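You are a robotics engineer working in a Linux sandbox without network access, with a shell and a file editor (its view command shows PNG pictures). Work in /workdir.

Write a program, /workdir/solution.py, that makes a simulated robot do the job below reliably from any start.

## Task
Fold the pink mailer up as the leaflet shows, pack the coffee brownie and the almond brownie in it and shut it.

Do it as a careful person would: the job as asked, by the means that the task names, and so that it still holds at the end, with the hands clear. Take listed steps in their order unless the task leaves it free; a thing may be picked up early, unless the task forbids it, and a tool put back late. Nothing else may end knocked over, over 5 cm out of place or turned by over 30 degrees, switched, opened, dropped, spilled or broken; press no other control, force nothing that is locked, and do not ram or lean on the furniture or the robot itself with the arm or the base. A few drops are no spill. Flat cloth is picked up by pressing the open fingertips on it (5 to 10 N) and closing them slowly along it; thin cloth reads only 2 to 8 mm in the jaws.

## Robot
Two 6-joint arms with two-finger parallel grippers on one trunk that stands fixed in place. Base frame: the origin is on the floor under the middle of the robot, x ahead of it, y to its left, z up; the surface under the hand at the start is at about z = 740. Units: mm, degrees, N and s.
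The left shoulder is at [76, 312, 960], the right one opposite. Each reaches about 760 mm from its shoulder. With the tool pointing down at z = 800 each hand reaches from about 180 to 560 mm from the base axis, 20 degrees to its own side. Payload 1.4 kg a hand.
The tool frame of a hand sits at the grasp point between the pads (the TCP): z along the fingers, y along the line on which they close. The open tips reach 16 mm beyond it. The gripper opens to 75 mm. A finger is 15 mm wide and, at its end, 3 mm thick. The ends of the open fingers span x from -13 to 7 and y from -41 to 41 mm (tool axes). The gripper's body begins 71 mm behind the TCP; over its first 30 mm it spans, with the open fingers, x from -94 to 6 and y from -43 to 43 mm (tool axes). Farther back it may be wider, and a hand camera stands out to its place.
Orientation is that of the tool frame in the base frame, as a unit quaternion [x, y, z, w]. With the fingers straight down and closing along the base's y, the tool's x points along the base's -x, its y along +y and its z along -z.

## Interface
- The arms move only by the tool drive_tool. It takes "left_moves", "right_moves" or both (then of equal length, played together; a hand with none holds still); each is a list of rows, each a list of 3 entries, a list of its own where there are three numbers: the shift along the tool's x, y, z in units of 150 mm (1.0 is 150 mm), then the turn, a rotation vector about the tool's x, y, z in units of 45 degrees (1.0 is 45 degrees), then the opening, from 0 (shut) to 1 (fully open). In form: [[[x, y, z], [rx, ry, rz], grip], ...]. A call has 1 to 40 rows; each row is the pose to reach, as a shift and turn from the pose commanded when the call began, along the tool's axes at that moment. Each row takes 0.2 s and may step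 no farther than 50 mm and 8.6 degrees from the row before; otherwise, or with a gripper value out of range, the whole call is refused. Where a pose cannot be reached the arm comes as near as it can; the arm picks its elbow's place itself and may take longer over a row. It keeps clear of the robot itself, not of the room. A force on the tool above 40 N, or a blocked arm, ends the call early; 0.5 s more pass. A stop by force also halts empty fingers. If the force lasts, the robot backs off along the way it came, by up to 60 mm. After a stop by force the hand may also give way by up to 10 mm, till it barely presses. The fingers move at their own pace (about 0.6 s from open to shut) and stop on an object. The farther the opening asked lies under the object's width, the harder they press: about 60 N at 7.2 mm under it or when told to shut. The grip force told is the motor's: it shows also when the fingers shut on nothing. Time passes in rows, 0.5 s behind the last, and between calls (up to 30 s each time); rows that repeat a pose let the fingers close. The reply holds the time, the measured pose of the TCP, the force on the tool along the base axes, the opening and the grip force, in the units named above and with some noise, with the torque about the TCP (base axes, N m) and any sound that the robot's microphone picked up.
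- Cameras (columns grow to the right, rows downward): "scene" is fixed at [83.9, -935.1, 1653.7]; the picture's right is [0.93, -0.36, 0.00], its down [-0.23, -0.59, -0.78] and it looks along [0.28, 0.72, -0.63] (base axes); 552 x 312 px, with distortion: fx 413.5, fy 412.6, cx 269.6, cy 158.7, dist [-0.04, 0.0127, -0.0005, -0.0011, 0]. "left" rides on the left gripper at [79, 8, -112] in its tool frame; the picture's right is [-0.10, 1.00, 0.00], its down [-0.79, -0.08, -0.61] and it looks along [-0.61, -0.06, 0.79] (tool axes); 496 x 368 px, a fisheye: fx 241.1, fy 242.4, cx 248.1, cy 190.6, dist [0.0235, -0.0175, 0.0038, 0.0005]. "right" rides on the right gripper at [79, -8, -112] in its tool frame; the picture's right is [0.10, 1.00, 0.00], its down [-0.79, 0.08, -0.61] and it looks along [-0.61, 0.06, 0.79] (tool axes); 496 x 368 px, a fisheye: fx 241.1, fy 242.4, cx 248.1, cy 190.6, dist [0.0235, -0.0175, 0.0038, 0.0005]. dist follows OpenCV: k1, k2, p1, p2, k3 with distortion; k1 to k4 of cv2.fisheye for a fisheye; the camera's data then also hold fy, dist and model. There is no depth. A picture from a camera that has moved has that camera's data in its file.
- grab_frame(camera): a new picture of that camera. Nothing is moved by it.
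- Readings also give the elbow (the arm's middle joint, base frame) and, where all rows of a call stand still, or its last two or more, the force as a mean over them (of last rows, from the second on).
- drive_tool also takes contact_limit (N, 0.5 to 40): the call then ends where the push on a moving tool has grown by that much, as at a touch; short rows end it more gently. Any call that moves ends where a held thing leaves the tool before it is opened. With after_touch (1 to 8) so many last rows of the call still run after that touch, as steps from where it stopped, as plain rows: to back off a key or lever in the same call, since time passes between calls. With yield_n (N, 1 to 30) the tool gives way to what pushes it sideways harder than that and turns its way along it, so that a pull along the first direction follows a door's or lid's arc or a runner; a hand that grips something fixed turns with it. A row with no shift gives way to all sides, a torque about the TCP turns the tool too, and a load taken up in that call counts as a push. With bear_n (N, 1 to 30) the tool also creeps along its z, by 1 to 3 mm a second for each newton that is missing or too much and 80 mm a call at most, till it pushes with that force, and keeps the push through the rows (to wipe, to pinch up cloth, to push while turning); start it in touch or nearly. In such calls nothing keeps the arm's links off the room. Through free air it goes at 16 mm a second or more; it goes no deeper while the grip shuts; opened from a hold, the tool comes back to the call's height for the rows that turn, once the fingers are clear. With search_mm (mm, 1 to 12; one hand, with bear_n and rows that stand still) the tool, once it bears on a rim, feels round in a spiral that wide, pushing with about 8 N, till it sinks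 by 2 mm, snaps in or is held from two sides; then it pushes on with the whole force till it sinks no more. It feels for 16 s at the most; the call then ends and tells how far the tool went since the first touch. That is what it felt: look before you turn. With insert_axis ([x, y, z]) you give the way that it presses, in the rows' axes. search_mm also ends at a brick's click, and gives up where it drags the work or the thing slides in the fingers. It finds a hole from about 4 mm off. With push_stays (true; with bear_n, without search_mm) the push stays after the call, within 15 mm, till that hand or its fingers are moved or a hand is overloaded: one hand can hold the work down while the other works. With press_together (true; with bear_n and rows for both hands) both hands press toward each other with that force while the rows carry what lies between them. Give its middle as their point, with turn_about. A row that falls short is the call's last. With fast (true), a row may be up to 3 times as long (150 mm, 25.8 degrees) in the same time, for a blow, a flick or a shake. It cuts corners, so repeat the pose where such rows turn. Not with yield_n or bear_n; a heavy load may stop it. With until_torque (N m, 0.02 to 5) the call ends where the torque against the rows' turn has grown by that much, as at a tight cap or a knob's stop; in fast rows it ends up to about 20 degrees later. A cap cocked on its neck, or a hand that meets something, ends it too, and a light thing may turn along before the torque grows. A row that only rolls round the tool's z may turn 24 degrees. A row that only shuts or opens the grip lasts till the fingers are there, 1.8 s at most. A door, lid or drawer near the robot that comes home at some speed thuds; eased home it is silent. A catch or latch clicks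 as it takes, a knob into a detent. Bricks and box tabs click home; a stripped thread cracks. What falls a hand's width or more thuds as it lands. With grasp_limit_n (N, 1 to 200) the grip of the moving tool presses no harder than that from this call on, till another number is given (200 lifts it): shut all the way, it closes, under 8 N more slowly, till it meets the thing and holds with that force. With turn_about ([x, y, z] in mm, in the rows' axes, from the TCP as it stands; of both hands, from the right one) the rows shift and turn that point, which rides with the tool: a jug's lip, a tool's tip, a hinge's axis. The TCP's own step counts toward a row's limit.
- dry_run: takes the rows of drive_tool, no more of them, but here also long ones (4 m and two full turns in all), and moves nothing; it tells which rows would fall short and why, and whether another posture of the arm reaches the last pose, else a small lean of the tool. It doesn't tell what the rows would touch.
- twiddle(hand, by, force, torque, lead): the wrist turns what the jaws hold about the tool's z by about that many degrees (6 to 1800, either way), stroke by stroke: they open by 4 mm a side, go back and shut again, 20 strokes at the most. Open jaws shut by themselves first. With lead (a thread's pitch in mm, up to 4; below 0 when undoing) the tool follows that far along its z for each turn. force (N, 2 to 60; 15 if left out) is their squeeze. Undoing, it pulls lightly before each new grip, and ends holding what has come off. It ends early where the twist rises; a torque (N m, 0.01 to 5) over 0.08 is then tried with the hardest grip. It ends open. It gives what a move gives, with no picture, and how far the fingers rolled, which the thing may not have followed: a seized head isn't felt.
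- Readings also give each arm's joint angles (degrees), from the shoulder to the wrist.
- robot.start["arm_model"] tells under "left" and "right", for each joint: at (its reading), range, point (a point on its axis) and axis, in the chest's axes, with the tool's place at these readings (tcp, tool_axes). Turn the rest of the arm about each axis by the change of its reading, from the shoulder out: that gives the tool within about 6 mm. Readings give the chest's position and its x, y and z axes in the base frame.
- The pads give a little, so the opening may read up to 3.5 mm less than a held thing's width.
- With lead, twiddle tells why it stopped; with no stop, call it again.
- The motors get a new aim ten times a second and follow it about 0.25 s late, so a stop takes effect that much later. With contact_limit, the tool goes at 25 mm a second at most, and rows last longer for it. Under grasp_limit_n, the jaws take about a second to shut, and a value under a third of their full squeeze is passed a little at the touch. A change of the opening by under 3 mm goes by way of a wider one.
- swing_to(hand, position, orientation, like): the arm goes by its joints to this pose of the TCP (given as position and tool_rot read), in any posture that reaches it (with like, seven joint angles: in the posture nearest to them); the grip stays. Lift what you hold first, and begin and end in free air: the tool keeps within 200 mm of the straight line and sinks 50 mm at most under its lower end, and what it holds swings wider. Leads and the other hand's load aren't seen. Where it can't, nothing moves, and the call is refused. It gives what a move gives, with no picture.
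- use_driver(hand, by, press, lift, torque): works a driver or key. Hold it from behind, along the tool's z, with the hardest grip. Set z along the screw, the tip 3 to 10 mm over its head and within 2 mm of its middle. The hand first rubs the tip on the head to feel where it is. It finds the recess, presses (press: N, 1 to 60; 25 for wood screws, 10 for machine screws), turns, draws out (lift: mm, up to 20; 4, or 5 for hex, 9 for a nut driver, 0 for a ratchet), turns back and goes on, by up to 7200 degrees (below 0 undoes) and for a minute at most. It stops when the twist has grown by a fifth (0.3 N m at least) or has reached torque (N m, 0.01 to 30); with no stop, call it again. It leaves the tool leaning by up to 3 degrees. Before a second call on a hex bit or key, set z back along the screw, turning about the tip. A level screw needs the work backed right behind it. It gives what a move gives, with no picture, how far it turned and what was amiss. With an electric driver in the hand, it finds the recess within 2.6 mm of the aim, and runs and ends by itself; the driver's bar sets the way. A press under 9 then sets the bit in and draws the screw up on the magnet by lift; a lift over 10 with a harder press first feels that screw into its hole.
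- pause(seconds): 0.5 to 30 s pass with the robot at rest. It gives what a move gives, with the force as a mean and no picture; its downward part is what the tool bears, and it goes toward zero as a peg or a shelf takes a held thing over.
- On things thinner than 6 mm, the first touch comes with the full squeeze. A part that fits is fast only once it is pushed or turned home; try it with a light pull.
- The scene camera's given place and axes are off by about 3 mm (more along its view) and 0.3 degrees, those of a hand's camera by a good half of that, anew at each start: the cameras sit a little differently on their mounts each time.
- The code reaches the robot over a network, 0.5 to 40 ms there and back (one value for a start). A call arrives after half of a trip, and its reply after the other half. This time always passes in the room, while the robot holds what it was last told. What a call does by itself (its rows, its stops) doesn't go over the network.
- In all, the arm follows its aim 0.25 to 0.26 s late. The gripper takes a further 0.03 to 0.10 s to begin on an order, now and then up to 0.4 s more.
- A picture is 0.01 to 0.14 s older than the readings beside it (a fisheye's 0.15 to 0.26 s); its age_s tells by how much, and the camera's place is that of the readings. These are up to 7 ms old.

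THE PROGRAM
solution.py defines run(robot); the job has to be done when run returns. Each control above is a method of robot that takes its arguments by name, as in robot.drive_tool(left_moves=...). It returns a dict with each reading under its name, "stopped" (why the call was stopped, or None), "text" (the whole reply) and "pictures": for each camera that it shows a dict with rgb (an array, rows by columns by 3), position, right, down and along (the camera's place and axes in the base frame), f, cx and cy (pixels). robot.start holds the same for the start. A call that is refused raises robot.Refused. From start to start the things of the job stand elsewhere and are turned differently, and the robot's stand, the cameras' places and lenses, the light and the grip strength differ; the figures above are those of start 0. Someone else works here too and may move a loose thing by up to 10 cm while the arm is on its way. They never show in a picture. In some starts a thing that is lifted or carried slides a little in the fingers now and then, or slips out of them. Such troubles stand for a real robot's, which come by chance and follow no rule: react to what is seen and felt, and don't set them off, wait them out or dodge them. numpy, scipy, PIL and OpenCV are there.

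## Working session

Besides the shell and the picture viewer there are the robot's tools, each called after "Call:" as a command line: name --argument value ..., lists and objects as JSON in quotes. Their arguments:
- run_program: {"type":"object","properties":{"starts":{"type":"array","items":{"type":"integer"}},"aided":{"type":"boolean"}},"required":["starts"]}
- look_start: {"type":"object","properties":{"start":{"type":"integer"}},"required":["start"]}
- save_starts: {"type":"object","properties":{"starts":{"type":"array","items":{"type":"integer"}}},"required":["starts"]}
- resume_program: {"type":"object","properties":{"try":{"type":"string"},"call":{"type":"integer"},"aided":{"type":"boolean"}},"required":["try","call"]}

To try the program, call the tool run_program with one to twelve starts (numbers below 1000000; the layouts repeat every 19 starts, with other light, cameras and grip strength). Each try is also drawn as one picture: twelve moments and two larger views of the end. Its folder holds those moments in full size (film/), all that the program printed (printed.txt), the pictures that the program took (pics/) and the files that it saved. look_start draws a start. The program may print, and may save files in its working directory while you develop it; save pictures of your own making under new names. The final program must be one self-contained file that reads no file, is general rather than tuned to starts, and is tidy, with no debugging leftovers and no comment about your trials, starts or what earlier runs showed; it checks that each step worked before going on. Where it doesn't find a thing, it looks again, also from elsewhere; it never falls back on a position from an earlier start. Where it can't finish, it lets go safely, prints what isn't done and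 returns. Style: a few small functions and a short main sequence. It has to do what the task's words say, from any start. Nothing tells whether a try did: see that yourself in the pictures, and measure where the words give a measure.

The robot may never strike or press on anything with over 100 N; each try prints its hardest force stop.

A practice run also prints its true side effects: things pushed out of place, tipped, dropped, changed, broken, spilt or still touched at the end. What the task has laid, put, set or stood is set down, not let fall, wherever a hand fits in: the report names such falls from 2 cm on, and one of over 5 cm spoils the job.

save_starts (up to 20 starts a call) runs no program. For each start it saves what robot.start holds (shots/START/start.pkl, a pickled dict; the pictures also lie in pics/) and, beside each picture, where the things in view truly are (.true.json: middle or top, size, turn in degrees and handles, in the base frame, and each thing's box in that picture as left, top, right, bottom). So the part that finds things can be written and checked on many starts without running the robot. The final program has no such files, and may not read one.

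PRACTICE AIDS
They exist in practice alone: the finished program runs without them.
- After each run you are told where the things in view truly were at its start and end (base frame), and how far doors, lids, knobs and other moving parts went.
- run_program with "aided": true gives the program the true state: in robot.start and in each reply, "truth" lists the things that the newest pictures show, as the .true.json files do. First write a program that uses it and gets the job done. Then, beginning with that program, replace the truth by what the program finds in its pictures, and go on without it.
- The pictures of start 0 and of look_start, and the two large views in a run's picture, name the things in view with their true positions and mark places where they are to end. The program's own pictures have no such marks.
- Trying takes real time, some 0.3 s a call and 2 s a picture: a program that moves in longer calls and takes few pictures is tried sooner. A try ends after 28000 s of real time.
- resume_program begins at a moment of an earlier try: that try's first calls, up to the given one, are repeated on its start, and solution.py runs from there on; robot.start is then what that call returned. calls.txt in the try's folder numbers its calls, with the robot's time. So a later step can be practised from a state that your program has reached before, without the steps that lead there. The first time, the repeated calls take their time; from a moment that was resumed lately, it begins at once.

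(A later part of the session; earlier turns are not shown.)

```bash
cd /workdir; cat dev/p6z_look.py dev/p7_fold.py
```

```text
# ---------------------------------------------------------------- looking and sliding

SURVEY = leaning([150, -15, 215], 33)
SHUT_JAWS = np.array([(4, 0, 21), (4, 42, -60), (4, -42, -60)])
GRIPPER = np.array([(x, y * half, z) for x, half, z in ((0, 12, 20), (10, 48, -70), (-98, 48, -55), (0, 45, -230), (-98, 45, -230)) for y in (-1, 1)])
VIEWS = [SURVEY, spot([60, 0, 150]), spot([150, 20, 110], (27, 0), -25), leaning([190, 30, 110], 50, 0, -90),
         spot([40, -50, 110], (0, -31)), spot([-30, 60, 100], (17, -11), -105), spot([90, 100, 110], (6, -6), 10),
         leaning([150, 0, 130], 35, 0, 170), spot([120, -30, 100], (-11, 6), -63)]


def over_mailer(hands, low=(340, -50), high=(435, 50)):
    """A frame at the mailer, square to the robot and within easy reach."""
    return pose([*np.clip(hands.box[:2, 3], low, high), 0]) @ ROBOT


def park(hands, *arms):
    hands.play(*[Path(arm).jaws(0).swing(leaning([340, 360, 220], 15)) for arm in arms])


def stand_aside(hands, *arms):
    hands.play(*[Path(arm).jaws(0).swing(spot([510, -10, 240], camera=160)) for arm in arms])


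def see_table(hands):
    """Finds the flat blank, the leaflet and the brownies."""
    stand_aside(hands, *hands.both)
    for arm in (None, None, *hands.both):
        if arm:
            park(hands, arm)
        camera = hands.look(arm)
        box = find_blank(camera)
        if box is not None:
            hands.box = fit_mailer([camera], box, hands.angles)[0]
            hands.far = find_leaflet(camera, hands.box)
            hands.brownies = {name: find_brownie(camera, name, [450, 0], 620, hands.far) for name in ("almond", "coffee")}
            return
    raise NotDone("the mailer was not found")


def calibrate(hands):
    """Learns the errors of both arms' readings from how their cameras see the flat blank."""
    see_table(hands)
    for _ in range(3):
        box = hands.box
        for arm in hands.both:
            arm.sights, arm.error = [], arm.error * 0
            frame = over_mailer(hands, (340, -30 - 40 * arm.side), (400, 30 - 40 * arm.side))
            for view in [view for view in VIEWS if Path(arm, frame).room(view) > 2]:
                hands.play(Path(arm, frame).swing(view).wait(1))
                camera = hands.look(arm)
                fit = fit_blank(camera, inv(camera.pose) @ box)
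                if fit:
                    arm.calibrate(box @ inv(fit[0]), fit[1])
                    note(arm.name[0], round(arm.misfit))
            hands.play(Path(arm, frame).swing(SURVEY))
            stand_aside(hands, arm)
        see_table(hands)
        moved = apart(box, hands.box)
        if np.linalg.norm(moved * [1, 1, 0, 0, 0, 3]) < 5 and min(len(arm.sights) for arm in hands.both) >= 3:
            return
    raise NotDone("the hands' cameras did not get a steady view of the blank")


def survey(hands, arms):
    """Pictures of the mailer from these arms, with the hands blanked out."""
    hands.play(*[Path(arm, over_mailer(hands)).jaws(0).swing(SURVEY).wait(1) for arm in arms])
    cameras = [hands.look(arm) for arm in arms]
    for arm, camera in zip(arms, cameras):
        for points in [apply(arm.place, SHUT_JAWS)] + [apply(other.place, GRIPPER) for other in hands.both if other not in arms]:
            cv2.fillConvexPoly(camera.card, cv2.convexHull(np.int32(camera.project(points))), 0)
    return cameras


def locate(hands, expected=None):
    """Looks at the mailer from both sides and measures its pose and its angles, above all those that should have changed."""
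    angles, unsure = {**hands.angles, **(expected or {})}, [name for name, angle in (expected or {}).items() if angle > 0]
    for least in (0.93, 0.9, 0.85):
        frame, cameras = over_mailer(hands), survey(hands, hands.both)
        found = [fit_mailer(cameras, hands.box, angles, unsure, hands.locked)]
        if found[0][2] < least:
            bent = [name for name in PANELS if angles[name] > 10]
            found += [fit_mailer(cameras, hands.box @ pose([u, v, 0], turn(Z * yaw)), angles, bent, hands.locked)
                      for u, v in ((0, 0), (70, 0), (-35, 60), (-35, -60)) for yaw in (-40, 0, 40)]
        hands.box, hands.angles, fit, _ = max(found, key=lambda result: result[3])
        if fit > least and np.linalg.norm(apart(frame, over_mailer(hands))[:2]) < 60:
            return
        angles, unsure = hands.angles, [name for name in PANELS if name != "floor"] * (fit < least)
    raise NotDone("the mailer was lost from sight")


def glance(hands, arm):
    """Measures the mailer's pose anew with one hand's camera, while the other hand holds it."""
    box, _, fit, _ = fit_mailer(survey(hands, [arm]), hands.box, hands.angles, locked=hands.locked)
    if fit > 0.9:
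        hands.box = box


def reaching(arm, p):
    """A fingertip on a point of the base frame: the hand leans outward, away from the trunk, and far off towards its shoulder."""
    home = (arm.base[:2, 3] - p[:2])[::-1] * [-arm.side, 1]
    far = np.interp(np.linalg.norm(home), (420, 710), (0, 1))
    lean = unit(home) * 52 * far + [18 * (1 - far), np.clip((300 - p[0]) / 4, 0, 20)]
    return spot(apply(inv(ROBOT), p) * [arm.side, 1, 1], lean, 0)


def slide(hands, trails, force=5):
    """Presses a fingertip on the first point of each arm's trail and draws what is under it along, pulling harder while it lags."""
    def ends(step):
        return [step(Path(arm), reaching(arm, trail[0])) for arm, trail in trails.items()]

    hands.place(*ends(lambda path, T: path.jaws(0).swing(pose([20, 0, 90]) @ T).to(pose(Z * 25) @ T).to(pose(Z * 8) @ T, pace=9)), within=3)
    hands.play(*ends(lambda path, T: path.to(T, pace=1.5).to(push=-Z * force).wait(1)))
    count, more = len(next(iter(trails.values()))), dict.fromkeys(trails, 0)
    for first in range(1, count + 20, 4):
        paths = [Path(arm) for arm in trails]
        for path in paths:
            for i in np.unique(np.minimum(range(first, first + 4), count - 1)):
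                before, T = (reaching(path.arm, p) for p in trails[path.arm][i - 1:i + 1])
                step = (T - before)[:3, 3]
                path.to(T, push=more[path.arm] + force * (0.5 * step / (np.linalg.norm(step) + 0.2) - Z))
        hands.play(*[path.wait(1) for path in paths])
        for path in paths:
            more[path.arm] += 0.8 * (path.arm.felt() - path.arm.push) @ path.frame[:3, :3] * [1, 1, 0]
        report(hands, f'slid {first}/{count}')
        if first + 4 >= count and max(np.linalg.norm((path.T - path.local(path.arm.place))[:2, 3]) for path in paths) < 3:
            break
    paths = [Path(arm) for arm in trails]
    hands.play(*[path.to(path.local(path.arm.place), push=-Z * force).to(push=[0, 0, 0]).by([20, 0, 90]) for path in paths])


def far_end(hands, box):
    """The least x of the leaning leaflet's foot that leaves room for the mailer at this pose."""
    return (np.vstack(shape(box, hands.angles)) - Z * TABLE).dot([1, 0, -0.5]).max()


def at_station(hands, slack):
    off = apart(hands.box, lying(hands.station[0], 0, hands.station[1]))
    return (abs(off[[0, 1, 5]]) < slack * np.array([10, 20, 4.5])).all()


def bring(hands):
    """Slides and turns the mailer to its station straight ahead, stroke by stroke and clear of the leaflet."""
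    x, yaw = hands.station
    for slack in [1.4] + [1] * 8:
        if at_station(hands, slack):
            return
        miss = wrap(yaw - heading(hands.box[:, 0]))
        stroke = miss / np.ceil(abs(miss) / 62 + 1e-6)
        goal = lying(x if stroke == miss else max(x, hands.box[0, 3] - 20), 0, heading(hands.box[:, 0]) + stroke)
        count = int((np.linalg.norm(apart(hands.box, goal)[:2]) + 2 * abs(stroke)) / 9) + 3
        poses = [between(hands.box, goal, share) for share in np.linspace(0, 1, count)]
        limit = max(hands.far - 8, far_end(hands, hands.box))
        poses = [pose(-X * max(0, far_end(hands, T) - limit)) @ T for T in poses]
        across = hands.box[:3, :3].T @ turn(Z * -stroke / 2) @ Y * (128 if hands.angles["back"] > 30 else 112)
        try:
            slide(hands, {arm: [apply(T, Z * CARD - across * arm.side) for T in poses] for arm in hands.both})
            hands.box = poses[-1]
        except Bumped:
            withdraw(hands)
        locate(hands)
    raise NotDone("the mailer could not be slid into place")


# ---------------------------------------------------------------- folding

def spring(angle, rest, stiffness):
    """The torque that a crease takes at this angle when it last came to rest at that one."""
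    return stiffness * np.clip(angle - rest, 0, 0.44 * angle + 6)


def table(x, *rows):
    """Interpolates rows of numbers by their first column."""
    first, *others = np.transpose(rows)
    return [np.interp(x, first, column) for column in others]


def loosen_side(hands, arm):
    span = Span(hands, arm, (INNER, -14), -X, -90, 62, 15)
    span.lift(45)
    span.drop(22)


def loosen_back(hands, arm):
    span = Span(hands, arm, (118, 63), -Y, 0, 58)
    span.lift(58)
    span.drop(22, 64)


def loosen_front(hands, arm):
    span = Span(hands, arm, (60, -END), Y, 0, 60, 22)
    span.lift(41)
    span.drop(22)


def push_back(hands, arm, top, holder):
    """Sweeps the back wall up to this angle from the side."""
    def at(angle):
        r, u, lean = table(angle, (4, 80, 100, 60), (8, 75, 90, 62), (20, 68, 86, 70), (32, 60, 82, 75), (60, 50, 78, 76),
                           (100, 52, 74, 72), (120, 54, 72, 60), (140, 54, 70, 52))
        return leaning([u, END + r * cos(angle), r * sin(angle)], lean, -5, -90)

    def add(path, angle, rest, more=0):
        force = more + (spring(angle, rest, 4.4) + 30 * cos(angle) * (angle > rest)) / 55
        path.to(at(angle), push=(Z * cos(angle) - Y * sin(angle)) * force, pace=8)

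    rest = hands.angles["back"]
    first = max(4, rest - 16)
    entry = pose(X * 90) @ at(first)
    hands.place(hands.path(arm, CORNER).jaws(0).swing(pose([20, 0, 70]) @ entry).to(entry, pace=15))
    hold(hands, hands.other(arm), *holder)
    path = hands.path(arm, CORNER).to(at(first), pace=12)
    for angle in np.linspace(first, top, 12):
        add(path, angle, rest + 5)
    add(path, top, rest + 5, 5 * (top > 120))
    hands.play(path.wait(3))
    report(hands, 'back top', 'scene')
    path, rest = hands.path(arm, CORNER), 0.56 * top - 3
    for angle in np.linspace(top, rest - 18, 7):
        add(path, angle, rest)
    hands.play(path.to(push=[0, 0, 0]).by(X * 110, pace=15).by([20, 0, 70]))
    hands.play(lift_off(hands, hands.other(arm), 60))
    report(hands, 'back free', 'scene')


def start_back(hands, arm):
    push_back(hands, arm, 88, ((15, -28), 25, -5, 52))


def finish_back(hands, arm):
    push_back(hands, arm, 140, ((0, -100), 45, -22, 30))


def at_front(angle):
    """The pose of the near fingertip on the outside of the front wall."""
    r, tilt, lean = table(angle, (0, 59, 22, 12), (16, 54, 25, 12), (30, 52, 27, 12), (50, 50, 26, 17), (70, 48, 18, 22),
                          (90, 48, 10, 27), (115, 49, 8, 32), (140, 50, 8, 32))
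    return spot([68, -END - r * cos(angle), r * sin(angle)], (lean, -tilt), 0)


def push_front(hands, arm):
    """Gets the near finger's pad under the front wall's edge and sweeps the wall up."""
    def add(path, angle, rest, more=0):
        path.to(at_front(angle), push=(Z * cos(angle) + Y * sin(angle)) * (more + spring(angle, rest, 4.4) / 55), pace=8)

    tip, entry = CHISEL, pose(-Y * 16) @ at_front(4)
    hands.place(hands.path(arm, tip).jaws(40).swing(pose([0, 30, 100]) @ entry).to(pose(Z * 40) @ entry).to(pose(Z * 16) @ entry, pace=12), within=3)
    hands.place(hands.path(arm, tip).to(entry, pace=4))
    hold(hands, hands.other(arm), (12, 28), 40, 0, 24)
    path = hands.path(arm, tip)
    for angle in np.linspace(4, 140, 12):
        add(path, angle, hands.angles["front"], *table(angle, (4, 0), (16, 1.3), (45, 1.8), (70, 0.6), (90, 0)))
    add(path, 140, hands.angles["front"], 5)
    hands.play(path.wait(3))
    report(hands, 'front top', 'scene')
    path = hands.path(arm, tip)
    for angle in np.linspace(140, 66, 6):
        add(path, angle, 76)
    hands.play(path.by(Z * 40, pace=15).by([60, 0, 50]))
    hands.play(lift_off(hands, hands.other(arm), 80))
    report(hands, 'front free', 'scene')


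def fold_ear(hands, arm, wall):
    """Bends the ear of the front or back wall well past square."""
    end, ear, upright = ENDS[wall], (wall + " ear", 1), hands.angles[wall] > 86
    reach, high, rest = (37, 38, 75) if upright else (44, 20, 0)
    keys = ([(0, -35, 42), (60, -5, 42), (160, 0, 42)] if wall == "front" else
            [(30, -10, 54), (90, -42, 52), (160, -68, 46)] if upright else [(30, -3, 42), (90, -40, 42), (160, -68, 42)])

    def add(path, angle, rest):
        panel = folded(ear, {wall: hands.angles[wall], ear: angle})
        yaw, lean = table(angle, *keys)
        return path.to(leaning(np.maximum(apply(panel, [EAR + reach, end * (END + high), -5]), [0, -200, 8]), lean, yaw, -90),
                       push=panel[:3, 2] * spring(angle, rest, 1.44) / (reach + 2), pace=10)

    sweep = np.linspace(0.7 * rest - 32, 160, 10)
    first = add(hands.path(arm), sweep[0], rest).T
    hands.place(hands.path(arm).jaws(0).swing(pose([70, 0, 60]) @ first).to(pose([45, 0, 10]) @ first), within=3)
    path = hands.path(arm).to(first, pace=12)
    for angle in sweep:
        add(path, angle, rest)
    hands.play(path.wait(2))
    report(hands, wall + ' ear top', 'scene')
    if np.linalg.norm(arm.lag) > 19:
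        raise Bumped("the fingertip missed the ear")
    path = hands.path(arm)
    for angle in range(140, 59, -20):
        add(path, angle, 82)
    hands.play(path.by([60, 0, 30], pace=20))
    report(hands, wall + ' ear free', 'scene')


def fold_ears(hands, arm):
    hold(hands, hands.other(arm), (140, -12), 15, 0, 55)
    fold_ear(hands, arm, "back")
    fold_ear(hands, arm, "front")
    hands.play(lift_off(hands, hands.other(arm), 90))


def sideways(p, lean, pitch=20):
    """A pose with the jaws closing across a side wall, pitched away from the lid."""
    return pose(p, turn(Y * lean) @ turn(X * pitch) @ leaning(p, 0, -90)[:3, :3])


def square_walls(hands, arm):
    """Stands the front and back walls upright by bearing on their ears; the other hand keeps them so."""
    def path(wall):
        return hands.path(arms[wall], SLOPE + Y * (31 if wall == "back" else 10))

    def at(wall, share):
        ear, first = (wall + " ear", 1), hands.angles[wall]
        panel = folded(ear, {wall: first + share * (94 - first), ear: hands.angles[ear[0], arms[wall].side]})
        return leaning(apply(panel, [EAR + 30, ENDS[wall] * 121.4, 0]), 42, 0, 180)

    holder = hands.other(arm)
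    arms = {"front": arm, "back": holder}
    hands.place(*[path(wall).jaws(62 * (wall == "back")).swing(pose([50, -20, 60]) @ at(wall, 0)).to(pose(Z * 20) @ at(wall, 0), pace=15)
                  for wall in arms], within=2.5)
    hands.play(*[path(wall).to(at(wall, 0), pace=4).to(push=-Z * 6).wait(1) for wall in arms])
    report(hands, 'landed', 'scene')
    paths = {"front": path("front"), "back": path("back").wait(3)}
    for wall in arms:
        for share in np.linspace(0, 1, 8)[1:]:
            paths[wall].to(at(wall, share), push=[0, -1.5 * ENDS[wall], -6 - 5 * share], pace=7)
    hands.play(*[path.wait(2) for path in paths.values()])
    report(hands, 'squared', 'scene')
    hands.play(hands.path(holder, SLOPE).to(push=-Z * 20).wait(2))
    hands.play(lift_off(hands, arm, 30).by([70, 0, 20]), hands.path(holder, SLOPE).wait(4).jaws(48, 3))
    report(hands, 'pressed', 'scene')


def lean_lid(hands, arm):
    """Tips the lid back as far as it stays by itself, so that a rising side clears the wing."""
    def at(angle):
        return leaning(apply(folded("lid", {"back": 90, "lid": angle}), [55, LID - 25, 2]), 50, -60, -90)

    path = hands.path(arm).jaws(0).swing(pose([110, -30, -20]) @ at(16)).to(at(16))
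    hands.play(path.to(at(0), pace=10).to(at(-17), push=Y * 0.8, pace=7).wait(2))
    report(hands, 'lid leant', 'scene')
    hands.play(hands.path(arm).to(at(4), push=[0, 0, 0], pace=12).by([130, -20, 0]))


ROLL = ((7, 18, 24, 0, 62, 20, 0.4, -0.8), (20, 27, 24, 0, 68, 22, 0.7, -1), (35, 43, 27, 14, 75, 27, 0.9, -0.6),
        (48, 55, 31, 56, 76, 32, 0.9, 0), (66, 76, 30, 56, 72, 37, 1.6, 0.4), (76, 90, 30, 50, 58, 46, 2, 1),
        (84, 104, 30, 45, 44, 50, 2.4, 1.6), (89, 120, 30, 39, 31, 50, 2.6, 2.4), (90, 136, 32, 32, 22, 49, 2.6, 2.5),
        (90, 152, 36, 24, 14, 48, 2.4, 2.5), (90, 168, 40, 17, 6, 48, 2, 2.5))


def roll_side(hands, arm):
    """Scoops a side up by its inner wall and pinches it over the ears. False if it caught on the way up.

    The other hand holds lightly at first, so that the ears can ride up on the outer wall.
    """
    def add(path, outer, bend, reach, gap, lean, pitch, inward, down):
        angles = {("outer", 1): outer, ("rim", 1): bend / 2, ("inner", 1): bend / 2}
        touch = apply(folded(("inner", 1), angles), [INNER + reach, 24, -2])
        return path.jaws(gap).to(sideways(touch, lean, pitch) @ pose(-Y * gap / 2), push=[-inward, 0, -down], pace=16)

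    def follow(path, keys):
        return reduce(lambda path, key: add(path, *key), keys, path)

    hands.place(hands.path(arm, PAD).jaws(0).swing(sideways([270, 24, 80], 60)).to(sideways([255, 24, 30], 60)), within=3)
    hands.place(hands.path(arm, PAD).to(sideways([245, 24, 6], 60), pace=6))
    path, holder = follow(hands.path(arm, PAD).to(sideways([216, 24, 6], 60), pace=10), ROLL[:5]), onward(hands, hands.other(arm))
    firm = holder.push
    holder.to(push=-Z * 9).wait(len(path.rows) - len(holder.rows) - 2).to(push=firm)
    hands.play(add(path, *ROLL[5]).wait(1), holder, grasp_limit_n=35)
    report(hands, 'half rolled', 'scene')
    if (arm.felt() @ path.frame[:3, :3])[0] < -7:
        hands.play(follow(hands.path(arm, PAD), ROLL[4::-1]).to(push=[0, 0, 0]).by(X * 70, pace=15).by(Z * 60))
        report(hands, 'backed off', 'scene')
        return False
    hands.play(follow(hands.path(arm, PAD), ROLL[6:]).wait(1))
    report(hands, 'rolled', 'scene')
    return True


def on_rim(lean=0):
    """The pose of the gripper's heel on the rim of a side that stands between its jaws."""
    return sideways([95.5, -42, 66], lean, 48)


def press_rim(hands, arm, gap, force, lean=0):
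    """The jaws hold a side together while the gripper's body bears on its rim."""
    path = hands.path(arm, HEEL).to(on_rim(lean), push=-Z * min(force, 14), pace=8)
    hands.play(path.jaws(gap, 2).to(push=-Z * force).wait(3))
    report(hands, f'rim {gap} {force} {lean}', 'scene')


def take_side(hands, arm, force):
    """Holds the box by a side that is home."""
    above = pose(Z * 70) @ on_rim()
    hands.place(hands.path(arm, HEEL).jaws(36).swing(pose([10, 0, 40]) @ above).to(above), within=2.5)
    hands.play(hands.path(arm, HEEL).by(-Z * 64, pace=10).by(-Z * 6, pace=3).jaws(12, 3), grasp_limit_n=35)
    press_rim(hands, arm, 8, force)


def lock_side(hands, arm, holder):
    """Presses a rolled side home, with the jaws firm and light by turns, till its tabs are heard to click."""
    hands.play(hands.path(arm, HEEL).jaws(16).to(on_rim(), push=-Z * 10, pace=8).wait(3))
    press_rim(hands, arm, 7, 14)
    if "click" not in hands.heard and (arm.lag[2] < -22 or arm.lag[2] > -1 and arm.gap < 8.5):
        raise Bumped("the side is not between the jaws")
    if holder:
        with suppress(Bumped):
            press_rim(hands, arm, 10.2, 25, -2)
        hands.play(hands.path(holder, SLOPE).to(push=[0, 0, 0], rows=10).by(Z * 14, pace=3).by([50, 0, 50]))
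    for lean, force in ((-3, 27), (-6, 28), (-3, 29), (-6, 30), (0, 28), (-4, 29.5), (-9, 30)) * 3:
        with suppress(Bumped):
            press_rim(hands, arm, 7, 14, lean)
            if "click" in hands.heard:
                return
            press_rim(hands, arm, 10.2, force, lean)


def let_go(hands, *arms):
    hands.play(*[hands.path(arm, HEEL).jaws(34, 3).to(push=[0, 0, 0]).by([0, -20, 90], pace=20) for arm in arms])
    report(hands, 'free', 'scene')


def carry_back(hands):
    """Takes a box that has strayed by a side that is home, and moves it to its station."""
    for slack in (1.6, 1.6, 2):
        if at_station(hands, slack):
            return
        arm = max((arm for arm in hands.both if ("outer", arm.side) in hands.locked), key=lambda arm: hands.path(arm, HEEL).room(on_rim()))
        try:
            take_side(hands, arm, 3)
            hands.box = lying(hands.station[0], 0, hands.station[1])
            hands.play(hands.path(arm, HEEL).to(on_rim(), pace=5).wait(2))
            report(hands, 'carried', 'scene')
            let_go(hands, arm)
        except Bumped:
            withdraw(hands)
        locate(hands)
```

```bash
cd /workdir; cat dev/p8_pack.py dev/p9_lid.py dev/p9z_main.py; cat dev/harness.py dev/all.py dev/mk.py
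```

```text
# ---------------------------------------------------------------- the brownies

LEAN = 12


def viewing(arm, p):
    """A pose from which the hand's camera looks down on a point of the table."""
    target = apply(inv(ROBOT), [p[0], p[1], TABLE]) * [arm.side, 1, 1]
    out = target - [300, 60, 0]
    eye = target + unit(out) * (np.clip(np.linalg.norm(out) - 110, 170, 320) - np.linalg.norm(out)) + Z * 340
    R = turn(np.cross(Z, unit(out)) * 13) @ facing(target - eye, -out)
    return pose(eye - R @ [80, 0, -134], R)


def find(hands, name):
    """Looks for a brownie where it was last seen, then all over the table."""
    last, side = hands.brownies[name], -1 if name == "almond" else 1
    places = [] if last is None else [last[:2, 3]]
    for place in places + [(x, y * side) for y in (350, 20, -350) for x in (480, 300, 620)]:
        arm = hands.nearest(place)
        if hands.other(arm).place[1, 3] * arm.side < 280:
            park(hands, hands.other(arm))
        hands.play(Path(arm).jaws(0).swing(viewing(arm, place)).wait(1))
        hands.brownies[name] = find_brownie(hands.look(arm), name, place, 260, hands.far)
        if hands.brownies[name] is not None:
            return hands.brownies[name]
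    raise NotDone(f"the {name} brownie was not found")


def grasps(arm, brownie, leans):
    """The best way to take a brownie across its width with one of these leans: its frame and the lean. None if out of reach."""
    def mark(frame, lean):
        path = Path(arm, frame, PAD)
        tools = [path.frame @ T @ path.tool for T in (leaning([0, 0, 9], lean), above(lean))]
        trunk = min(max(x - 210, z - 905) for T in tools for x, _, z in apply(T, [(80, 0, -118), (-80, 0, -85), (-44, 0, -170)]))
        return min(*map(arm.room, tools), trunk, 12) - abs(lean) / 8

    best = max(((brownie @ pose(R=turn(Z * flip)), lean) for flip in (0, 180) for lean in leans), key=lambda way: mark(*way))
    return best if mark(*best) > -abs(best[1]) / 8 else None


def above(lean):
    return leaning([0, 0, 34], lean) @ pose(-Z * 55)


def pick(hands, arm, name, leans):
    """Takes a brownie, after a last look from close above, and lifts it a little. Gives the hand's lean, or None."""
    for _ in range(3):
        brownie = hands.brownies[name]
        way = grasps(arm, brownie, leans)
        if way is None:
            return None
        hands.place(Path(arm, way[0], PAD).jaws(75).swing(above(way[1])).wait(1), within=3)
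        found = find_brownie(hands.look(arm), name, brownie[:, 3], 130, hands.far)
        if found is None:
            return None
        hands.brownies[name] = found
        if np.linalg.norm(apart(brownie, found)[:2]) < 15 and abs(found[:, 0] @ brownie[:, 0]) > cos(12):
            break
    else:
        return None
    frame, lean = found @ pose(R=turn(Z * 180 * (found[:, 0] @ way[0][:, 0] < 0))), way[1]
    hands.place(Path(arm, frame, PAD).to(leaning([0, 0, 30], lean), pace=15), within=2.5)
    hands.play(Path(arm, frame, PAD).to(leaning([0, 0, 9], lean), pace=5).wait(1).jaws(0, 9), grasp_limit_n=20)
    report(hands, 'gripped')
    hands.play(Path(arm, frame, PAD).by(Z * 16, pace=8, push=Z * 1.2).wait(1))
    report(hands, 'lifted', 'scene')
    if 34 < arm.gap < 46:
        return lean
    withdraw(hands)
    return None


def set_down(hands, arm, frame, down):
    hands.play(Path(arm, frame, PAD).to(down, push=-Z * 2, pace=4).wait(2))
    report(hands, 'down', 'scene')
    hands.play(Path(arm, frame, PAD).jaws(46, 4).to(push=[0, 0, 0]).to(down @ pose(-Z * 25), pace=8).to(down @ pose(-Z * 95), pace=18))


def rake(hands, arm, name):
    """Hooks a fingertip behind a brownie that is too far off to be taken, and draws it towards the shoulder."""
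    brownie = hands.brownies[name]
    away = unit((brownie - arm.base)[:3, 3] * [1, 1, 0])
    behind = brownie[:3, 3] + away * (16 + 1 / (abs(away @ brownie[:3, :2]) / [52, 20]).max()) + Z * 7
    slide(hands, {arm: behind - np.arange(0, 140, 9)[:, None] * away}, 3)
    hands.brownies[name] = pose(-away * 120) @ brownie


def clear_away(hands, name, leans=(0, 15, -15, 30, -30, 45)):
    """Sees to it that a brownie lies out of the way of the folding, and within easy reach."""
    for _ in range(6):
        brownie = find(hands, name)
        arm = hands.nearest(brownie[:, 3] - hands.box[:, 3])
        clear = max(400, 25 - (apply(hands.box, OUTLINE)[:, 1] * arm.side).min())
        if (apply(brownie, np.pad(WRAPPER, ((0, 0), (0, 1))))[:, 1] * -arm.side).min() > clear and grasps(arm, brownie, [LEAN]):
            return
        others = [T[:2, 3] for key, T in hands.brownies.items() if key != name and T is not None]
        goal = next(p for p in (np.array([x, -arm.side * (clear + 45)]) for x in (385, 520, 250)) if all(np.linalg.norm(p - q) > 120 for q in others))
        try:
            if grasps(arm, brownie, leans) is None:
                rake(hands, arm, name)
            elif (lean := pick(hands, arm, name, leans)) is not None:
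                down = leaning([abs(goal[1]), goal[0], 8], lean, -90)
                hands.place(Path(arm, ROBOT, PAD).swing(pose(Z * 17) @ down), within=4)
                set_down(hands, arm, ROBOT, down)
                hands.brownies[name] = lying(*goal, 0)
        except Bumped:
            withdraw(hands)
    raise NotDone(f"the {name} brownie could not be moved out of the way")


def is_packed(hands, brownie):
    return (abs(apply(inv(hands.box) @ brownie, np.pad(WRAPPER, ((0, 0), (0, 1))))[:, :2]) < [84, 60]).all()


def pack(hands, name, v, tilt):
    """Lays a brownie lengthwise in the box, so far behind its middle; the hand tilts away from the wall."""
    down = hinge([0, v, 14], X * -tilt) @ leaning([0, v, 14], LEAN)
    for _ in range(5):
        brownie = find(hands, name)
        if is_packed(hands, brownie):
            return
        arm = hands.nearest(brownie[:, 3] - hands.box[:, 3])
        try:
            if grasps(arm, brownie, [LEAN]) is None:
                clear_away(hands, name)
            elif pick(hands, arm, name, [LEAN]) is not None:
                hands.play(hands.path(arm, PAD).swing(pose([230, -20 - v, 14]) @ down).to(pose([175, -20 - v, 80]) @ down, pace=22))
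                hands.place(hands.path(arm, PAD).to(pose([17, -9, 80]) @ down, pace=25), within=2.5)
                hands.play(hands.path(arm, PAD).to(pose([5, -8, 22]) @ down, pace=12).to(pose([2, -4, 8]) @ down, pace=5))
                set_down(hands, arm, hands.box, down)
                hands.brownies[name] = hands.box @ pose(Y * v)
        except Bumped:
            withdraw(hands)
        locate(hands)
    raise NotDone(f"the {name} brownie is not in the box")


# ---------------------------------------------------------------- the lid

LOWERED, PROPPED = 130, 133


def slant_of(hands):
    """How far the lid has come over from lying flat on the table; 180 is shut."""
    return hands.angles["back"] + hands.angles["lid"]


def on_lid(hands, panel, slant, bend=0):
    """The pose of a wing or the tuck when the lid stands at this slant."""
    back = np.interp(slant, (85, 120), (85, 90))
    return folded(panel, {"back": back, "lid": slant - back, panel: bend})


def at_wing(hands, bend, slant, out=0):
    """The pose of the jaws astride a wing, or so far drawn back from it."""
    along = [-cos(48), -sin(48), 0]
    return on_lid(hands, ("wing", 1), slant, bend) @ pose([WING + 22, 190, 0], facing(along, -Y)) @ pose(-Z * out)


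def fold_wings(hands):
    """Each hand takes a wing and turns it in; together they lower the lid till the wings are between the walls."""
    first, bent = slant_of(hands), {arm: np.clip(hands.angles["wing", arm.side], 22, 88) for arm in hands.both}
    hands.place(*[hands.path(arm, PAD).jaws(66).swing(at_wing(hands, bend, first + 4, 90)).to(at_wing(hands, bend, first + 2, 55), pace=15)
                  for arm, bend in bent.items()], within=2.5)
    hands.play(*[hands.path(arm, PAD).to(at_wing(hands, bend, first), pace=10).jaws(6, 3).jaws(0, 3) for arm, bend in bent.items()],
               grasp_limit_n=25)
    report(hands, f'gripped {hands.left.gap} {hands.right.gap}', 'scene')
    if min(arm.gap for arm in hands.both) < 0.6:
        raise Bumped("a wing is not between the jaws")
    paths = [hands.path(arm, PAD) for arm in hands.both]
    for bend, slant in ((40, 78), (60, 82), (78, 88), (88, 98), (93, 108), (94, 119), (93, LOWERED)):
        for path in paths:
            path.to(at_wing(hands, max(bend, bent[path.arm]), slant), push=-Z * 0.7, pace=10)
    hands.play(*[path.wait(2) for path in paths])
    report(hands, 'lowered', 'scene')


def leave_wing(hands, arm):
    hands.play(hands.path(arm, PAD).jaws(30, 3).to(at_wing(hands, 88, LOWERED), push=[0, 0, 0]).to(at_wing(hands, 84, LOWERED - 4, 75), pace=14)
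               .to(leaning([220, -75, 130], 50, -35)))
    report(hands, 'left the wing', 'scene')


def prop_lid(hands, arm):
    """Lays the closed fingers across the rim, where they stop the wing's edge and so the lid."""
    prop = leaning([86, -40, 62], 43, 0, 180)
    hands.place(hands.path(arm, TOE).jaws(0).swing(pose([70, -10, 30]) @ prop).to(pose([28, 0, 10]) @ prop, pace=14), within=2)
    hands.play(hands.path(arm, TOE).to(pose(Z * 6) @ prop, pace=6).to(prop, push=-Z * 8, pace=2).wait(1))
    report(hands, 'propped', 'scene')


def pinch_tuck(hands, path, bend, slant, push):
    """Brings the near fingertip to the outside of the tuck and the far one, once it reaches, as far down the lid."""
    reach, tilt = table(bend, (0, 48, 14), (60, 45, 8), (90, 43, 3), (130, 40, 3))
    gap = min(75, 2 * reach * cos(bend / 2) + 3)
    near = apply(on_lid(hands, "tuck", slant, bend), [10, LID + reach, -2])
    return path.jaws(gap).to(jaws_at(near, max(tilt, slant + bend / 2 - 180)) @ pose(-Y * gap / 2), push=push, pace=7)


def jaws_at(p, tilt):
    """A pose with the jaws closing across the lid's front edge, tilted towards the robot."""
    return pose(p, turn(X * tilt) @ leaning(p, 12)[:3, :3])


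def tuck_in(hands, arm):
    """The jaws squeeze the tuck against the propped lid, then steer it behind the front wall."""
    other = hands.other(arm)
    leave_wing(hands, arm)
    start = pinch_tuck(hands, hands.path(arm), -16, LOWERED - 2, None).T
    hands.place(hands.path(arm).jaws(75).swing(pose([130, -10, 10]) @ start).to(pose([40, 0, 15]) @ start).to(start, pace=12), within=2.5)
    hands.play(pinch_tuck(hands, hands.path(arm), 2, LOWERED, -Z * 0.4).wait(1))
    report(hands, 'on tuck', 'scene')
    leave_wing(hands, other)
    prop_lid(hands, other)
    more = np.zeros(3)
    for bend in (10, 22, 36, 52, 68, 84, 100, 115, 130):
        axes = on_lid(hands, "tuck", PROPPED, bend)[:3, :3]
        force = np.array([0, 0.3 + bend / 110, min(3.9, 0.8 + bend / 7)]) + more
        path = pinch_tuck(hands, hands.path(arm), bend, PROPPED, axes @ force)
        hands.play(path.wait(1))
        more += 0.5 * (arm.felt() @ path.frame[:3, :3] @ axes - force) * [0, 1, 1]
    report(hands, f'tuck folded {more}', 'scene')
    hands.play(hands.path(arm).to(push=[0, 0.5, -1.5], rows=3))
    hands.play(hands.path(other, TOE).to(push=[0, 0, 0]).by([35, 0, 3], pace=9).by([50, 0, 30]))
    report(hands, 'unpropped', 'scene')
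    path = hands.path(arm)
    for slant in (142, 150, 156, 161):
        pinch_tuck(hands, path, 130, slant, [0, -0.3, -1.8])
    for slant, gap, tilt in ((162, 40, 27), (164, 54, 8), (170, 70, 0), (177, 70, -6), (183, 70, -8)):
        far = apply(on_lid(hands, "tuck", slant), [10, LID - 40, -2])
        path.jaws(gap).to(jaws_at(far, tilt) @ pose(Y * gap / 2), push=-Z * 3.5, pace=7)
    hands.play(path.to(push=-Z * 7).wait(2))
    report(hands, 'pressed', 'scene')
    hands.play(lift_off(hands, arm, 60))
    report(hands, 'lid free', 'scene')


def press_lid(hands, arm):
    hands.place(hands.path(arm).jaws(0).swing(leaning([60, -15, 200], 12)).to(leaning([10, -15, 150], 12)), within=3)
    hands.play(hands.path(arm).to(leaning([10, -35, 66], 12), push=-Z * 7, pace=6).wait(3))
    hands.play(lift_off(hands, arm, 100))


# ---------------------------------------------------------------- the job

WORK = 435
SIDE_WALL = ("outer", "rim", "inner")


def bend(hands, step, arm, expected, least):
    """Repeats a step till the panels that it bends are seen to stand at this angle at least."""
    for _ in range(5):
        bring(hands)
        try:
            step(hands, arm)
        except Bumped:
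            withdraw(hands)
        locate(hands, expected)
        if min(hands.angles[name] for name, angle in expected.items() if angle > least) > least:
            return
    raise NotDone(f"step {step.__name__} did not bend the card far enough")


def clear_table(hands):
    for name in hands.brownies:
        clear_away(hands, name)
    locate(hands)


def back_station(hands, room):
    """The back wall is worked where that much room is left before the leaflet; turned a little where it is far off."""
    x = min(hands.far - room, WORK - 10)
    return x, -90 - np.clip((x - 385) / 4, 0, 10)


def begin_back(hands):
    hands.station = back_station(hands, 312) if hands.far > 630 else (hands.far - 290, -55)
    bring(hands)
    if min(len(arm.sights) for arm in hands.both) < 7:
        calibrate(hands)
        locate(hands)
    bend(hands, loosen_back, hands.right, {"back": 20}, 11)
    hands.station = back_station(hands, 312)
    bend(hands, start_back, hands.right, {"back": 45, "lid": -5}, 30)


def raise_back(hands):
    if hands.box[0, 3] < 375:
        hands.station = back_station(hands, 228)
    bend(hands, finish_back, hands.right, {"back": 73}, 56)
    hands.station = WORK, -90


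def raise_front(hands):
    for arm in hands.both:
        bend(hands, loosen_side, arm, {("inner", arm.side): 16}, 10)
    bend(hands, loosen_front, hands.right, {"front": 16}, 9)
    bend(hands, push_front, hands.right, {"front": 74}, 58)


def turn_ears(hands):
    for arm in hands.both:
        bend(hands, fold_ears, arm, {("front ear", arm.side): 85, ("back ear", arm.side): 85}, 60)


def close_side(hands, arm):
    """Rolls a side up and presses it home, while the other hand holds the far ears or the far side."""
    other, second = hands.other(arm), bool(hands.locked)
    if second:
        take_side(hands, other, 13)
        glance(hands, arm)
    else:
        square_walls(hands, arm)
    hands.angles.update(front=88, back=88)
    lean_lid(hands, arm)
    if hands.angles["outer", arm.side] < 20:
        fold_ear(hands, arm, "back")
    if not roll_side(hands, arm):
        lean_lid(hands, arm)
        if not roll_side(hands, arm):
            raise Bumped("the side caught on its way up")
    lock_side(hands, arm, None if second else other)
    let_go(hands, arm, *[other] * second)


def raise_side(hands, arm):
    names = [(name, arm.side) for name in SIDE_WALL]
    for _ in range(4):
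        hands.heard, walls = "", {name: hands.angles[name] for name in ENDS}
        carry_back(hands) if hands.locked else bring(hands)
        try:
            close_side(hands, arm)
        except Bumped:
            withdraw(hands)
        if "click" in hands.heard:
            names += [("front ear", arm.side), ("back ear", arm.side)]
            hands.angles.update(dict.fromkeys(names, 90))
            hands.locked.update(names, ["front"])
            return locate(hands)
        locate(hands, {**walls, **{name: max(hands.angles[name], 1) for name in names}})
    raise NotDone(f"the {arm.name} side wall did not click home")


def raise_sides(hands):
    raise_side(hands, hands.right)
    hands.station = WORK + 5, -91
    raise_side(hands, hands.left)
    hands.station = WORK + 17, -91


def pack_both(hands):
    carry_back(hands)
    pack(hands, "almond", 31, -14)
    pack(hands, "coffee", -19, 3)


def shut_lid(hands):
    locate(hands)
    carry_back(hands)
    for _ in range(4):
        try:
            if slant_of(hands) < 140:
                fold_wings(hands)
                tuck_in(hands, hands.right)
            else:
                press_lid(hands, hands.right)
        except Bumped:
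            withdraw(hands)
        hands.angles["back"] = 87
        locate(hands, {"lid": 90, "tuck": 88, ("wing", 1): 89, ("wing", -1): 89})
        if slant_of(hands) > 170:
            return
    raise NotDone("the lid is not shut")


STEPS = (calibrate, clear_table, begin_back, raise_back, raise_front, turn_ears, raise_sides, pack_both, shut_lid)


def run(robot):
    hands = Hands(robot)
    try:
        for step in STEPS:
            step(hands)
    except (NotDone, robot.Refused) as trouble:
        print(f"Not done, from {step.__name__} on: {trouble}")
        with suppress(NotDone, robot.Refused):
            withdraw(hands)
# ---- development harness
import pickle, time, base64, sys, os, traceback
np.set_printoptions(precision=1, suppress=True, linewidth=200)
LOGF = None
PICS = False       # report() takes a scene picture
SUPERVISE = True   # a wrong measure is replaced by the truth
def log(*a):
    global LOGF
    if LOGF is None: LOGF = open('log.txt', 'w')
    print(*a, file=LOGF, flush=True)
NOTES = []
def note(*a): NOTES.append(' '.join(map(str, a)))
def notes(): s = '; '.join(NOTES); NOTES.clear(); return s
class Spy:
    def __init__(s, robot, n=0):
        s.robot, s.start, s.Refused, s.n, s.truth, s.shots, s.hands, s.t, s.fits, s.when = robot, robot.start, robot.Refused, n, {}, [], None, 0, [], {}
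        s.note(robot.start)
    def note(s, r, picture=True):
        if picture:
            s.fresh = {t['name'].replace('pink mailer ', ''): t for t in r.get('truth') or []}
            s.truth.update(s.fresh); s.when.update(dict.fromkeys(s.fresh, s.n))
        s.t = r.get('t', s.t)
    def __getattr__(s, name):
        def call(**k):
            r = getattr(s.robot, name)(**k); s.n += 1; s.note(r, name == 'grab_frame')
            if r.get('stopped'): log(f'  #{s.n} STOPPED', r['stopped'][:110], '@', where())
            extra = [l for l in r['text'].split('\n') if l and not l.startswith(('left_', 'right_', 'chest', 't:', 'left joints', 'right joints', 'taken', 'stops so far', 'stopped in'))]
            if extra and name != 'dry_run': log(f'  #{s.n} t={s.t}', extra, '@', where())
            if name == 'grab_frame':
                p = r['pictures'][k['camera']]; arm = getattr(s.hands, k['camera'], None)
                s.shots.append(dict(n=s.n, cam=k['camera'], pic=p, truth=dict(s.fresh), tools={a.name: (a.place, a.gap) for a in s.hands.both}, box=s.hands.box, at=where()))
            return r
        return call
    def dump(s): pickle.dump(s.shots, open('shots.pkl', 'wb')); pickle.dump(s.fits, open('fits.pkl', 'wb'))
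def where():
    f, out = sys._getframe(2), []
    while f and f.f_code.co_name not in ('experiment', 'run'):
        if f.f_code.co_name not in ('send', 'play', 'place', 'look', '<lambda>', 'report', 'call', 'spied'): out.append(f'{f.f_code.co_name}:{f.f_lineno - f.f_code.co_firstlineno}')
        f = f.f_back
    return '<'.join(out[:3])
plain_look = Hands.look
def spied_look(self, arm=None):
    camera = plain_look(self, arm); self.robot.shots[-1]['pose'] = camera.pose; camera.n = self.robot.n
    return camera
spied_look.__code__ = spied_look.__code__.replace(co_name='look')
Hands.look = spied_look
LONG = {'front': 'front wall', 'back': 'back wall', 'lid': 'lid', 'tuck': 'tuck flap', **{(k, s): w + ' ' + n for s, w in ((1, 'right'), (-1, 'left')) for k, n in {'front ear': 'front ear', 'back ear': 'back ear', 'wing': 'lid wing', 'outer': 'outer wall', 'rim': 'wall top', 'inner': 'inner wall'}.items()}}
SHORT = {n: {'front': 'F', 'back': 'B', 'lid': 'Lid', 'tuck': 'Tk'}.get(n) or 'LR'[n[1] > 0] + {'front ear': 'fe', 'back ear': 'be', 'wing': 'w', 'outer': 'o', 'rim': 'r', 'inner': 'i'}[n[0]] for n in LONG}
def angles(spy):
    m = spy.fresh.get('pink mailer')
    now = {SHORT[n]: round(spy.fresh[l]['now']) for n, l in LONG.items() if 'now' in spy.fresh.get(l, {})}
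    if m: now['box'] = '%d,%d,%d,%d' % (*m['centre'][:2], m['yaw'], m['tilt'])
    for b in ('almond', 'coffee'):
        t = spy.fresh.get(b + ' brownie')
        if t: now[b[:3]] = '%d,%d,%d,%d' % (*np.round(np.array(t['centre']) / 2) * 2, t['yaw'])
    old = vars(spy).setdefault('told', {}); new = {k: v for k, v in now.items() if (v != old.get(k) if isinstance(v, str) else abs(v - old.get(k, 0)) > 1)}; old.update(new)
    return ' '.join(f'{k}={v}' for k, v in new.items())
def report(hands, tag, cam=None):
    spy = hands.robot
    if cam and PICS: hands.look()
    B = inv(hands.box)
    log(f'#{spy.n} {tag}:', angles(spy) if cam else '', *[f'| {a.name[0]} tip{ints(apply(B @ a.place, a.point))} off{ints(B[:3, :3] @ (apply(a.place, a.point) - apply(a.aim, a.point)))} F{ints(B[:3, :3] @ a.felt())} g{a.gap:.0f}' for a in hands.both if a.place[2, 3] < 930 and moved(a)])
def moved(a):
    old = getattr(a, 'reported', None); now = np.r_[a.place[:3, 3], a.gap, a.push]
    if old is None or abs(now - old).max() > 1.5: a.reported = now; return True
def ints(v): return '(' + ','.join(str(int(round(x))) for x in v) + ')'
def true_state(spy, since):
    T = {k: v for k, v in spy.truth.items() if spy.when[k] >= since}; Q, A = [], []
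    for n, p, a in [('front wall', -1j * END, -1), ('back wall', 1j * END, 1), ('right outer wall', SIDE, -1j), ('left outer wall', -SIDE, 1j)]:
        if n in T: Q.append((complex(*T[n]['pivot'][:2]), p)); A.append(complex(*T[n]['axis'][:2]) / a)
    if 'pink mailer' in T: Q.append((complex(*T['pink mailer']['centre'][:2]), 0)); A.append(np.exp(1j * np.radians(T['pink mailer']['yaw'])))
    if not Q: return None, {}
    r = np.mean(A); r /= abs(r); c = np.mean([q - r * p for q, p in Q])
    return lying(c.real, c.imag, np.degrees(np.angle(r))), {n: T[l]['now'] for n, l in LONG.items() if l in T}
plain_fit = fit_mailer
def fit_mailer(cameras, box, angles_, unsure=(), locked=()):
    t0 = time.process_time(); out = plain_fit(cameras, box, angles_, unsure, locked); spy = SPY; t0 = time.process_time() - t0
    B, A = true_state(spy, cameras[0].n)
    if B is not None and not cameras[0].fisheye: spy.hands.seen_off = out[0] @ inv(B)
    off = getattr(spy.hands, 'off', np.eye(4))
    spy.fits.append(dict(ns=[c.n for c in cameras], box=box, angles=dict(angles_), unsure=list(unsure), locked=set(locked), out=(out[0], dict(out[1]), *out[2:]), true=(B, A), off=off))
    if B is not None and cameras[0].fisheye: B = off @ B
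    if NOTES: log('   .', notes())
    if B is None:
        log(f'#{spy.n} fit {out[2]:.2f} at {ints([*out[0][:2, 3], heading(out[0][:, 0])])}', ' '.join(f'{SHORT[n]}={a:.0f}' for n, a in out[1].items() if n in SHORT and a)); return out
    d = apart(np.eye(4), inv(B) @ out[0])
    log(f'#{spy.n} fit {out[2]:.2f} {t0:.1f}s true{ints([*B[:2, 3], heading(B[:, 0])])} err({d[0]:.1f},{d[1]:.1f},{d[5]:.1f})', ' '.join(f'{SHORT[n]}={a:.0f}' + (f'[{out[1][n]:.0f}]' if abs(out[1][n] - a) > 3 else '') for n, a in A.items() if abs(a) > 3 or abs(out[1][n]) > 3))
    if SUPERVISE and cameras[0].fisheye and (np.hypot(*d[:2]) > 5 or abs(d[5]) > 2.5 or out[2] < 0.7 or any(abs(out[1][n] - A[n]) > 12 for n in A if n in unsure)):
        log('   SUPERVISED'); return B, {**out[1], **{n: a for n, a in A.items() if abs(a) > 3}}, 1, 1e9
    return out
plain_blank = fit_blank
def fit_blank(*a):
    SPY.hands.off = getattr(SPY.hands, 'seen_off', np.eye(4)); return plain_blank(*a)
plain_brownie = find_brownie
def find_brownie(camera, name, *a, **k):
    out = plain_brownie(camera, name, *a, **k); t = SPY.fresh.get(name + ' brownie')
    if t or out is not None:
        true = t and np.r_[apply(getattr(SPY.hands, 'off', np.eye(4)), t['centre'])[:2], t['yaw']]; got = None if out is None else np.r_[out[:2, 3], heading(out[:, 0])]
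        log(f'#{SPY.n} {name} true {ints([*t["centre"], t["yaw"], t["tilt"]]) if t else None}', 'not found' if out is None else f'err {np.r_[(got - true)[:2], (got[2] - true[2] + 90) % 180 - 90]}' if t else f'got {got}', notes())
    return out
def checkpoint(hands, tag):
    spy = hands.robot
    state = {k: v for k, v in vars(hands).items() if k not in ('robot', 'left', 'right', 'both', 'reply', 'play', 'give_up')}
    pickle.dump(dict(n=spy.n, t=spy.t, tag=tag, state=state, arms=[vars(a) for a in hands.both]), open(f'ck_{tag}.pkl', 'wb')); log(f'== checkpoint {tag} call {spy.n} t={spy.t}')
RESUME = []
def begin(robot):
    global SPY
    cks = [pickle.loads(base64.b64decode(r)) for r in RESUME]
    ck = min(cks, key=lambda c: abs(c['t'] - robot.start['t']) / 20 + sum(np.linalg.norm(a['reading'][:3, 3] - robot.start[a['name'] + '_position']) for a in c['arms'])) if cks and robot.start['t'] > 1 else None
    SPY = spy = Spy(robot, ck['n'] if ck else 0)
    if not ck:
        hands = Hands(spy)
    else:
        hands = Hands.__new__(Hands); hands.robot = spy; vars(hands).update(ck['state'])
        hands.both = hands.left, hands.right = Arm.__new__(Arm), Arm.__new__(Arm)
        for a, v in zip(hands.both, ck['arms']): vars(a).update(v)
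    spy.hands = hands; spy.tag = ck and ck['tag']
    return hands
def steps(hands, last=None):
    names = [s.__name__ for s in STEPS]
    for step in STEPS[names.index(hands.robot.tag) if hands.robot.tag else 0:]:
        checkpoint(hands, step.__name__); step(hands)
        if step.__name__ == last: break
    checkpoint(hands, 'end')
def run(robot):
    t0 = time.time(); hands = begin(robot)
    try: experiment(hands)
    except Exception as e:
        log('FAILED', repr(e), '@', '<'.join(f'{f.name}:{f.lineno}' for f in traceback.extract_tb(e.__traceback__)[:1:-1])); print(repr(e)[:200])
    hands.robot.dump(); log('wall', round(time.time() - t0), 'sim', hands.robot.t)
def traced(hands, n, cam='scene', least=12):
    """long paths are played n rows at a time, with a report after each part"""
    def play(*paths, **o):
        count = max(len(p.rows) for p in paths)
        if count < least or not any(r[2].any() and r[2][2] > -12 for p in paths for r in p.rows): return Hands.play(hands, *paths, **o)
        rows = [p.wait(count - len(p.rows)).rows for p in paths]
        for i in range(0, count, n):
            for p, r in zip(paths, rows): p.rows = r[i:i + n]
            Hands.play(hands, *paths, **o); report(hands, f'row {i + n}', cam)
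    if n: hands.play = play
    else: vars(hands).pop('play', None)
def experiment(hands):
    steps(hands)
#!/usr/bin/env python3
"""mk.py experiment [run:checkpoint ...]: builds solution.py for a development run"""
import sys,glob,base64,pickle
src=''.join(open(f).read() for f in sorted(glob.glob('/workdir/dev/p[0-9]*_*.py')))+open('/workdir/dev/harness.py').read()+open(f'/workdir/dev/{sys.argv[1]}.py').read()
R=[]
for a in sys.argv[2:]:
    run,tag=a.split(':'); f=sorted(glob.glob(f'/workdir/runs/{run}*'))[0]+f'/ck_{tag}.pkl'; b=open(f,'rb').read()
    R.append(base64.b64encode(b).decode()); print('resume',f.split('/')[-2],'call',pickle.loads(b)['n'])
src=src.replace('RESUME = []','RESUME = %r'%R)
compile(src,'solution.py','exec'); open('/workdir/solution.py','w').write(src)
```

```bash
cd /workdir; time python3 dev/chain.py 17 9 18 2>&1 | tail -40; cat dev/t8.py
```

```text
17 F700 t711

9 F592 t737
   raise_back t43 trunk=26@hold:4.8/12
   turn_ears t76 far+1 
18 F610 t734
   clear_table t48 limit=-7@set_down:3.10/13
import pickle,sys,numpy as np,multiprocessing as mp,time
from chain import program
P=program(open(sys.argv[1]).read() if len(sys.argv)>1 else ''); D=pickle.load(open('/workdir/v/set.pkl','rb'))
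def one(job):
    i,name=job; d=D[i]; c=P['Camera'](d['pic']); marks=[]
    if d['pose'] is not None: c.pose=d['pose']
    P['note']=lambda *a: marks.append(a[1]); t=d['true'][name]
    if d['kind']=='scene': near,reach=[450,0],620
    else:
        v=c.pose[:3,2]; near=(c.pose[:3,3]+v*(740-c.pose[2,3])/v[2])[:2]; reach=130 if d['kind']=='close' else 260
        if t is not None and d['kind']!='other' and np.linalg.norm(t[:2]-near)<reach: near=t[:2]+[20,-15]
    bm=P['best_match']; got=[]
    def spy(*a): r=bm(*a); got.append(r[1]); return r
    P['best_match']=spy; t0=time.process_time(); out=P['find_brownie'](c,name,near,reach,d['far']); P['best_match']=bm; g=got[-1]
    if t is None: return i,name,'neg',marks[-1],None,out is not None,g[:2,3],time.process_time()-t0
    e=np.r_[P['turn'](P['Z']*-t[3])[:2,:2]@(g[:2,3]-t[:2]),(P['heading'](g[:,0])-t[3]+90)%180-90]
    px=c.project(P['apply'](P['lying'](t[0],t[1],t[3]),[[50,0,18],[-50,0,18]])); H,W=c.card.shape
    vis=(px>8).all() and (px<[W-8,H-8]).all() and np.linalg.norm(t[:2]-near)<reach and t[2]<756 and t[4]<10
    ok=abs(e[0])<(20 if d['kind']=='scene' else 10) and abs(e[1])<(15 if d['kind']=='scene' else 8)
    return i,name,('hit' if ok else 'miss' if vis and d['kind']!='other' else 'neg'),marks[-1],e,out is not None,g[:2,3],time.process_time()-t0
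if __name__=='__main__':
    names=sys.argv[2:] or ['coffee']
    with mp.Pool(2) as p: R=p.map(one,[(i,n) for i in range(len(D)) for n in names])
    for name in names:
      for kind in('scene','view','close','other'):
        r=[x for x in R if D[x[0]]['kind']==kind and x[1]==name]; H=[x for x in r if x[2]=='hit']; M=[x for x in r if x[2]=='miss']; N=[x for x in r if x[2]=='neg']
        lab=lambda x:f"{D[x[0]]['run'].replace('_start','/')}#{D[x[0]]['n']}:{x[3]:.2f}"
        print(name,kind,'hits',len(H),'lowest',[lab(x) for x in sorted(H,key=lambda x:x[3])[:4]],'rms',np.round(np.sqrt(np.mean([x[4]**2 for x in H],0)),1) if H else '','| rejected',sum(not x[5] for x in H))
        print('    miss',len(M),[lab(x)+str(np.round(x[4]).astype(int).tolist()) for x in M[:5]],'| neg',len(N),[lab(x) for x in sorted(N,key=lambda x:-x[3])[:4]],'accepted',sum(x[5] for x in N+M),f't{np.mean([x[7] for x in r]):.2f}')
real	0m16.484s
user	0m22.713s
sys	0m0.163s
```

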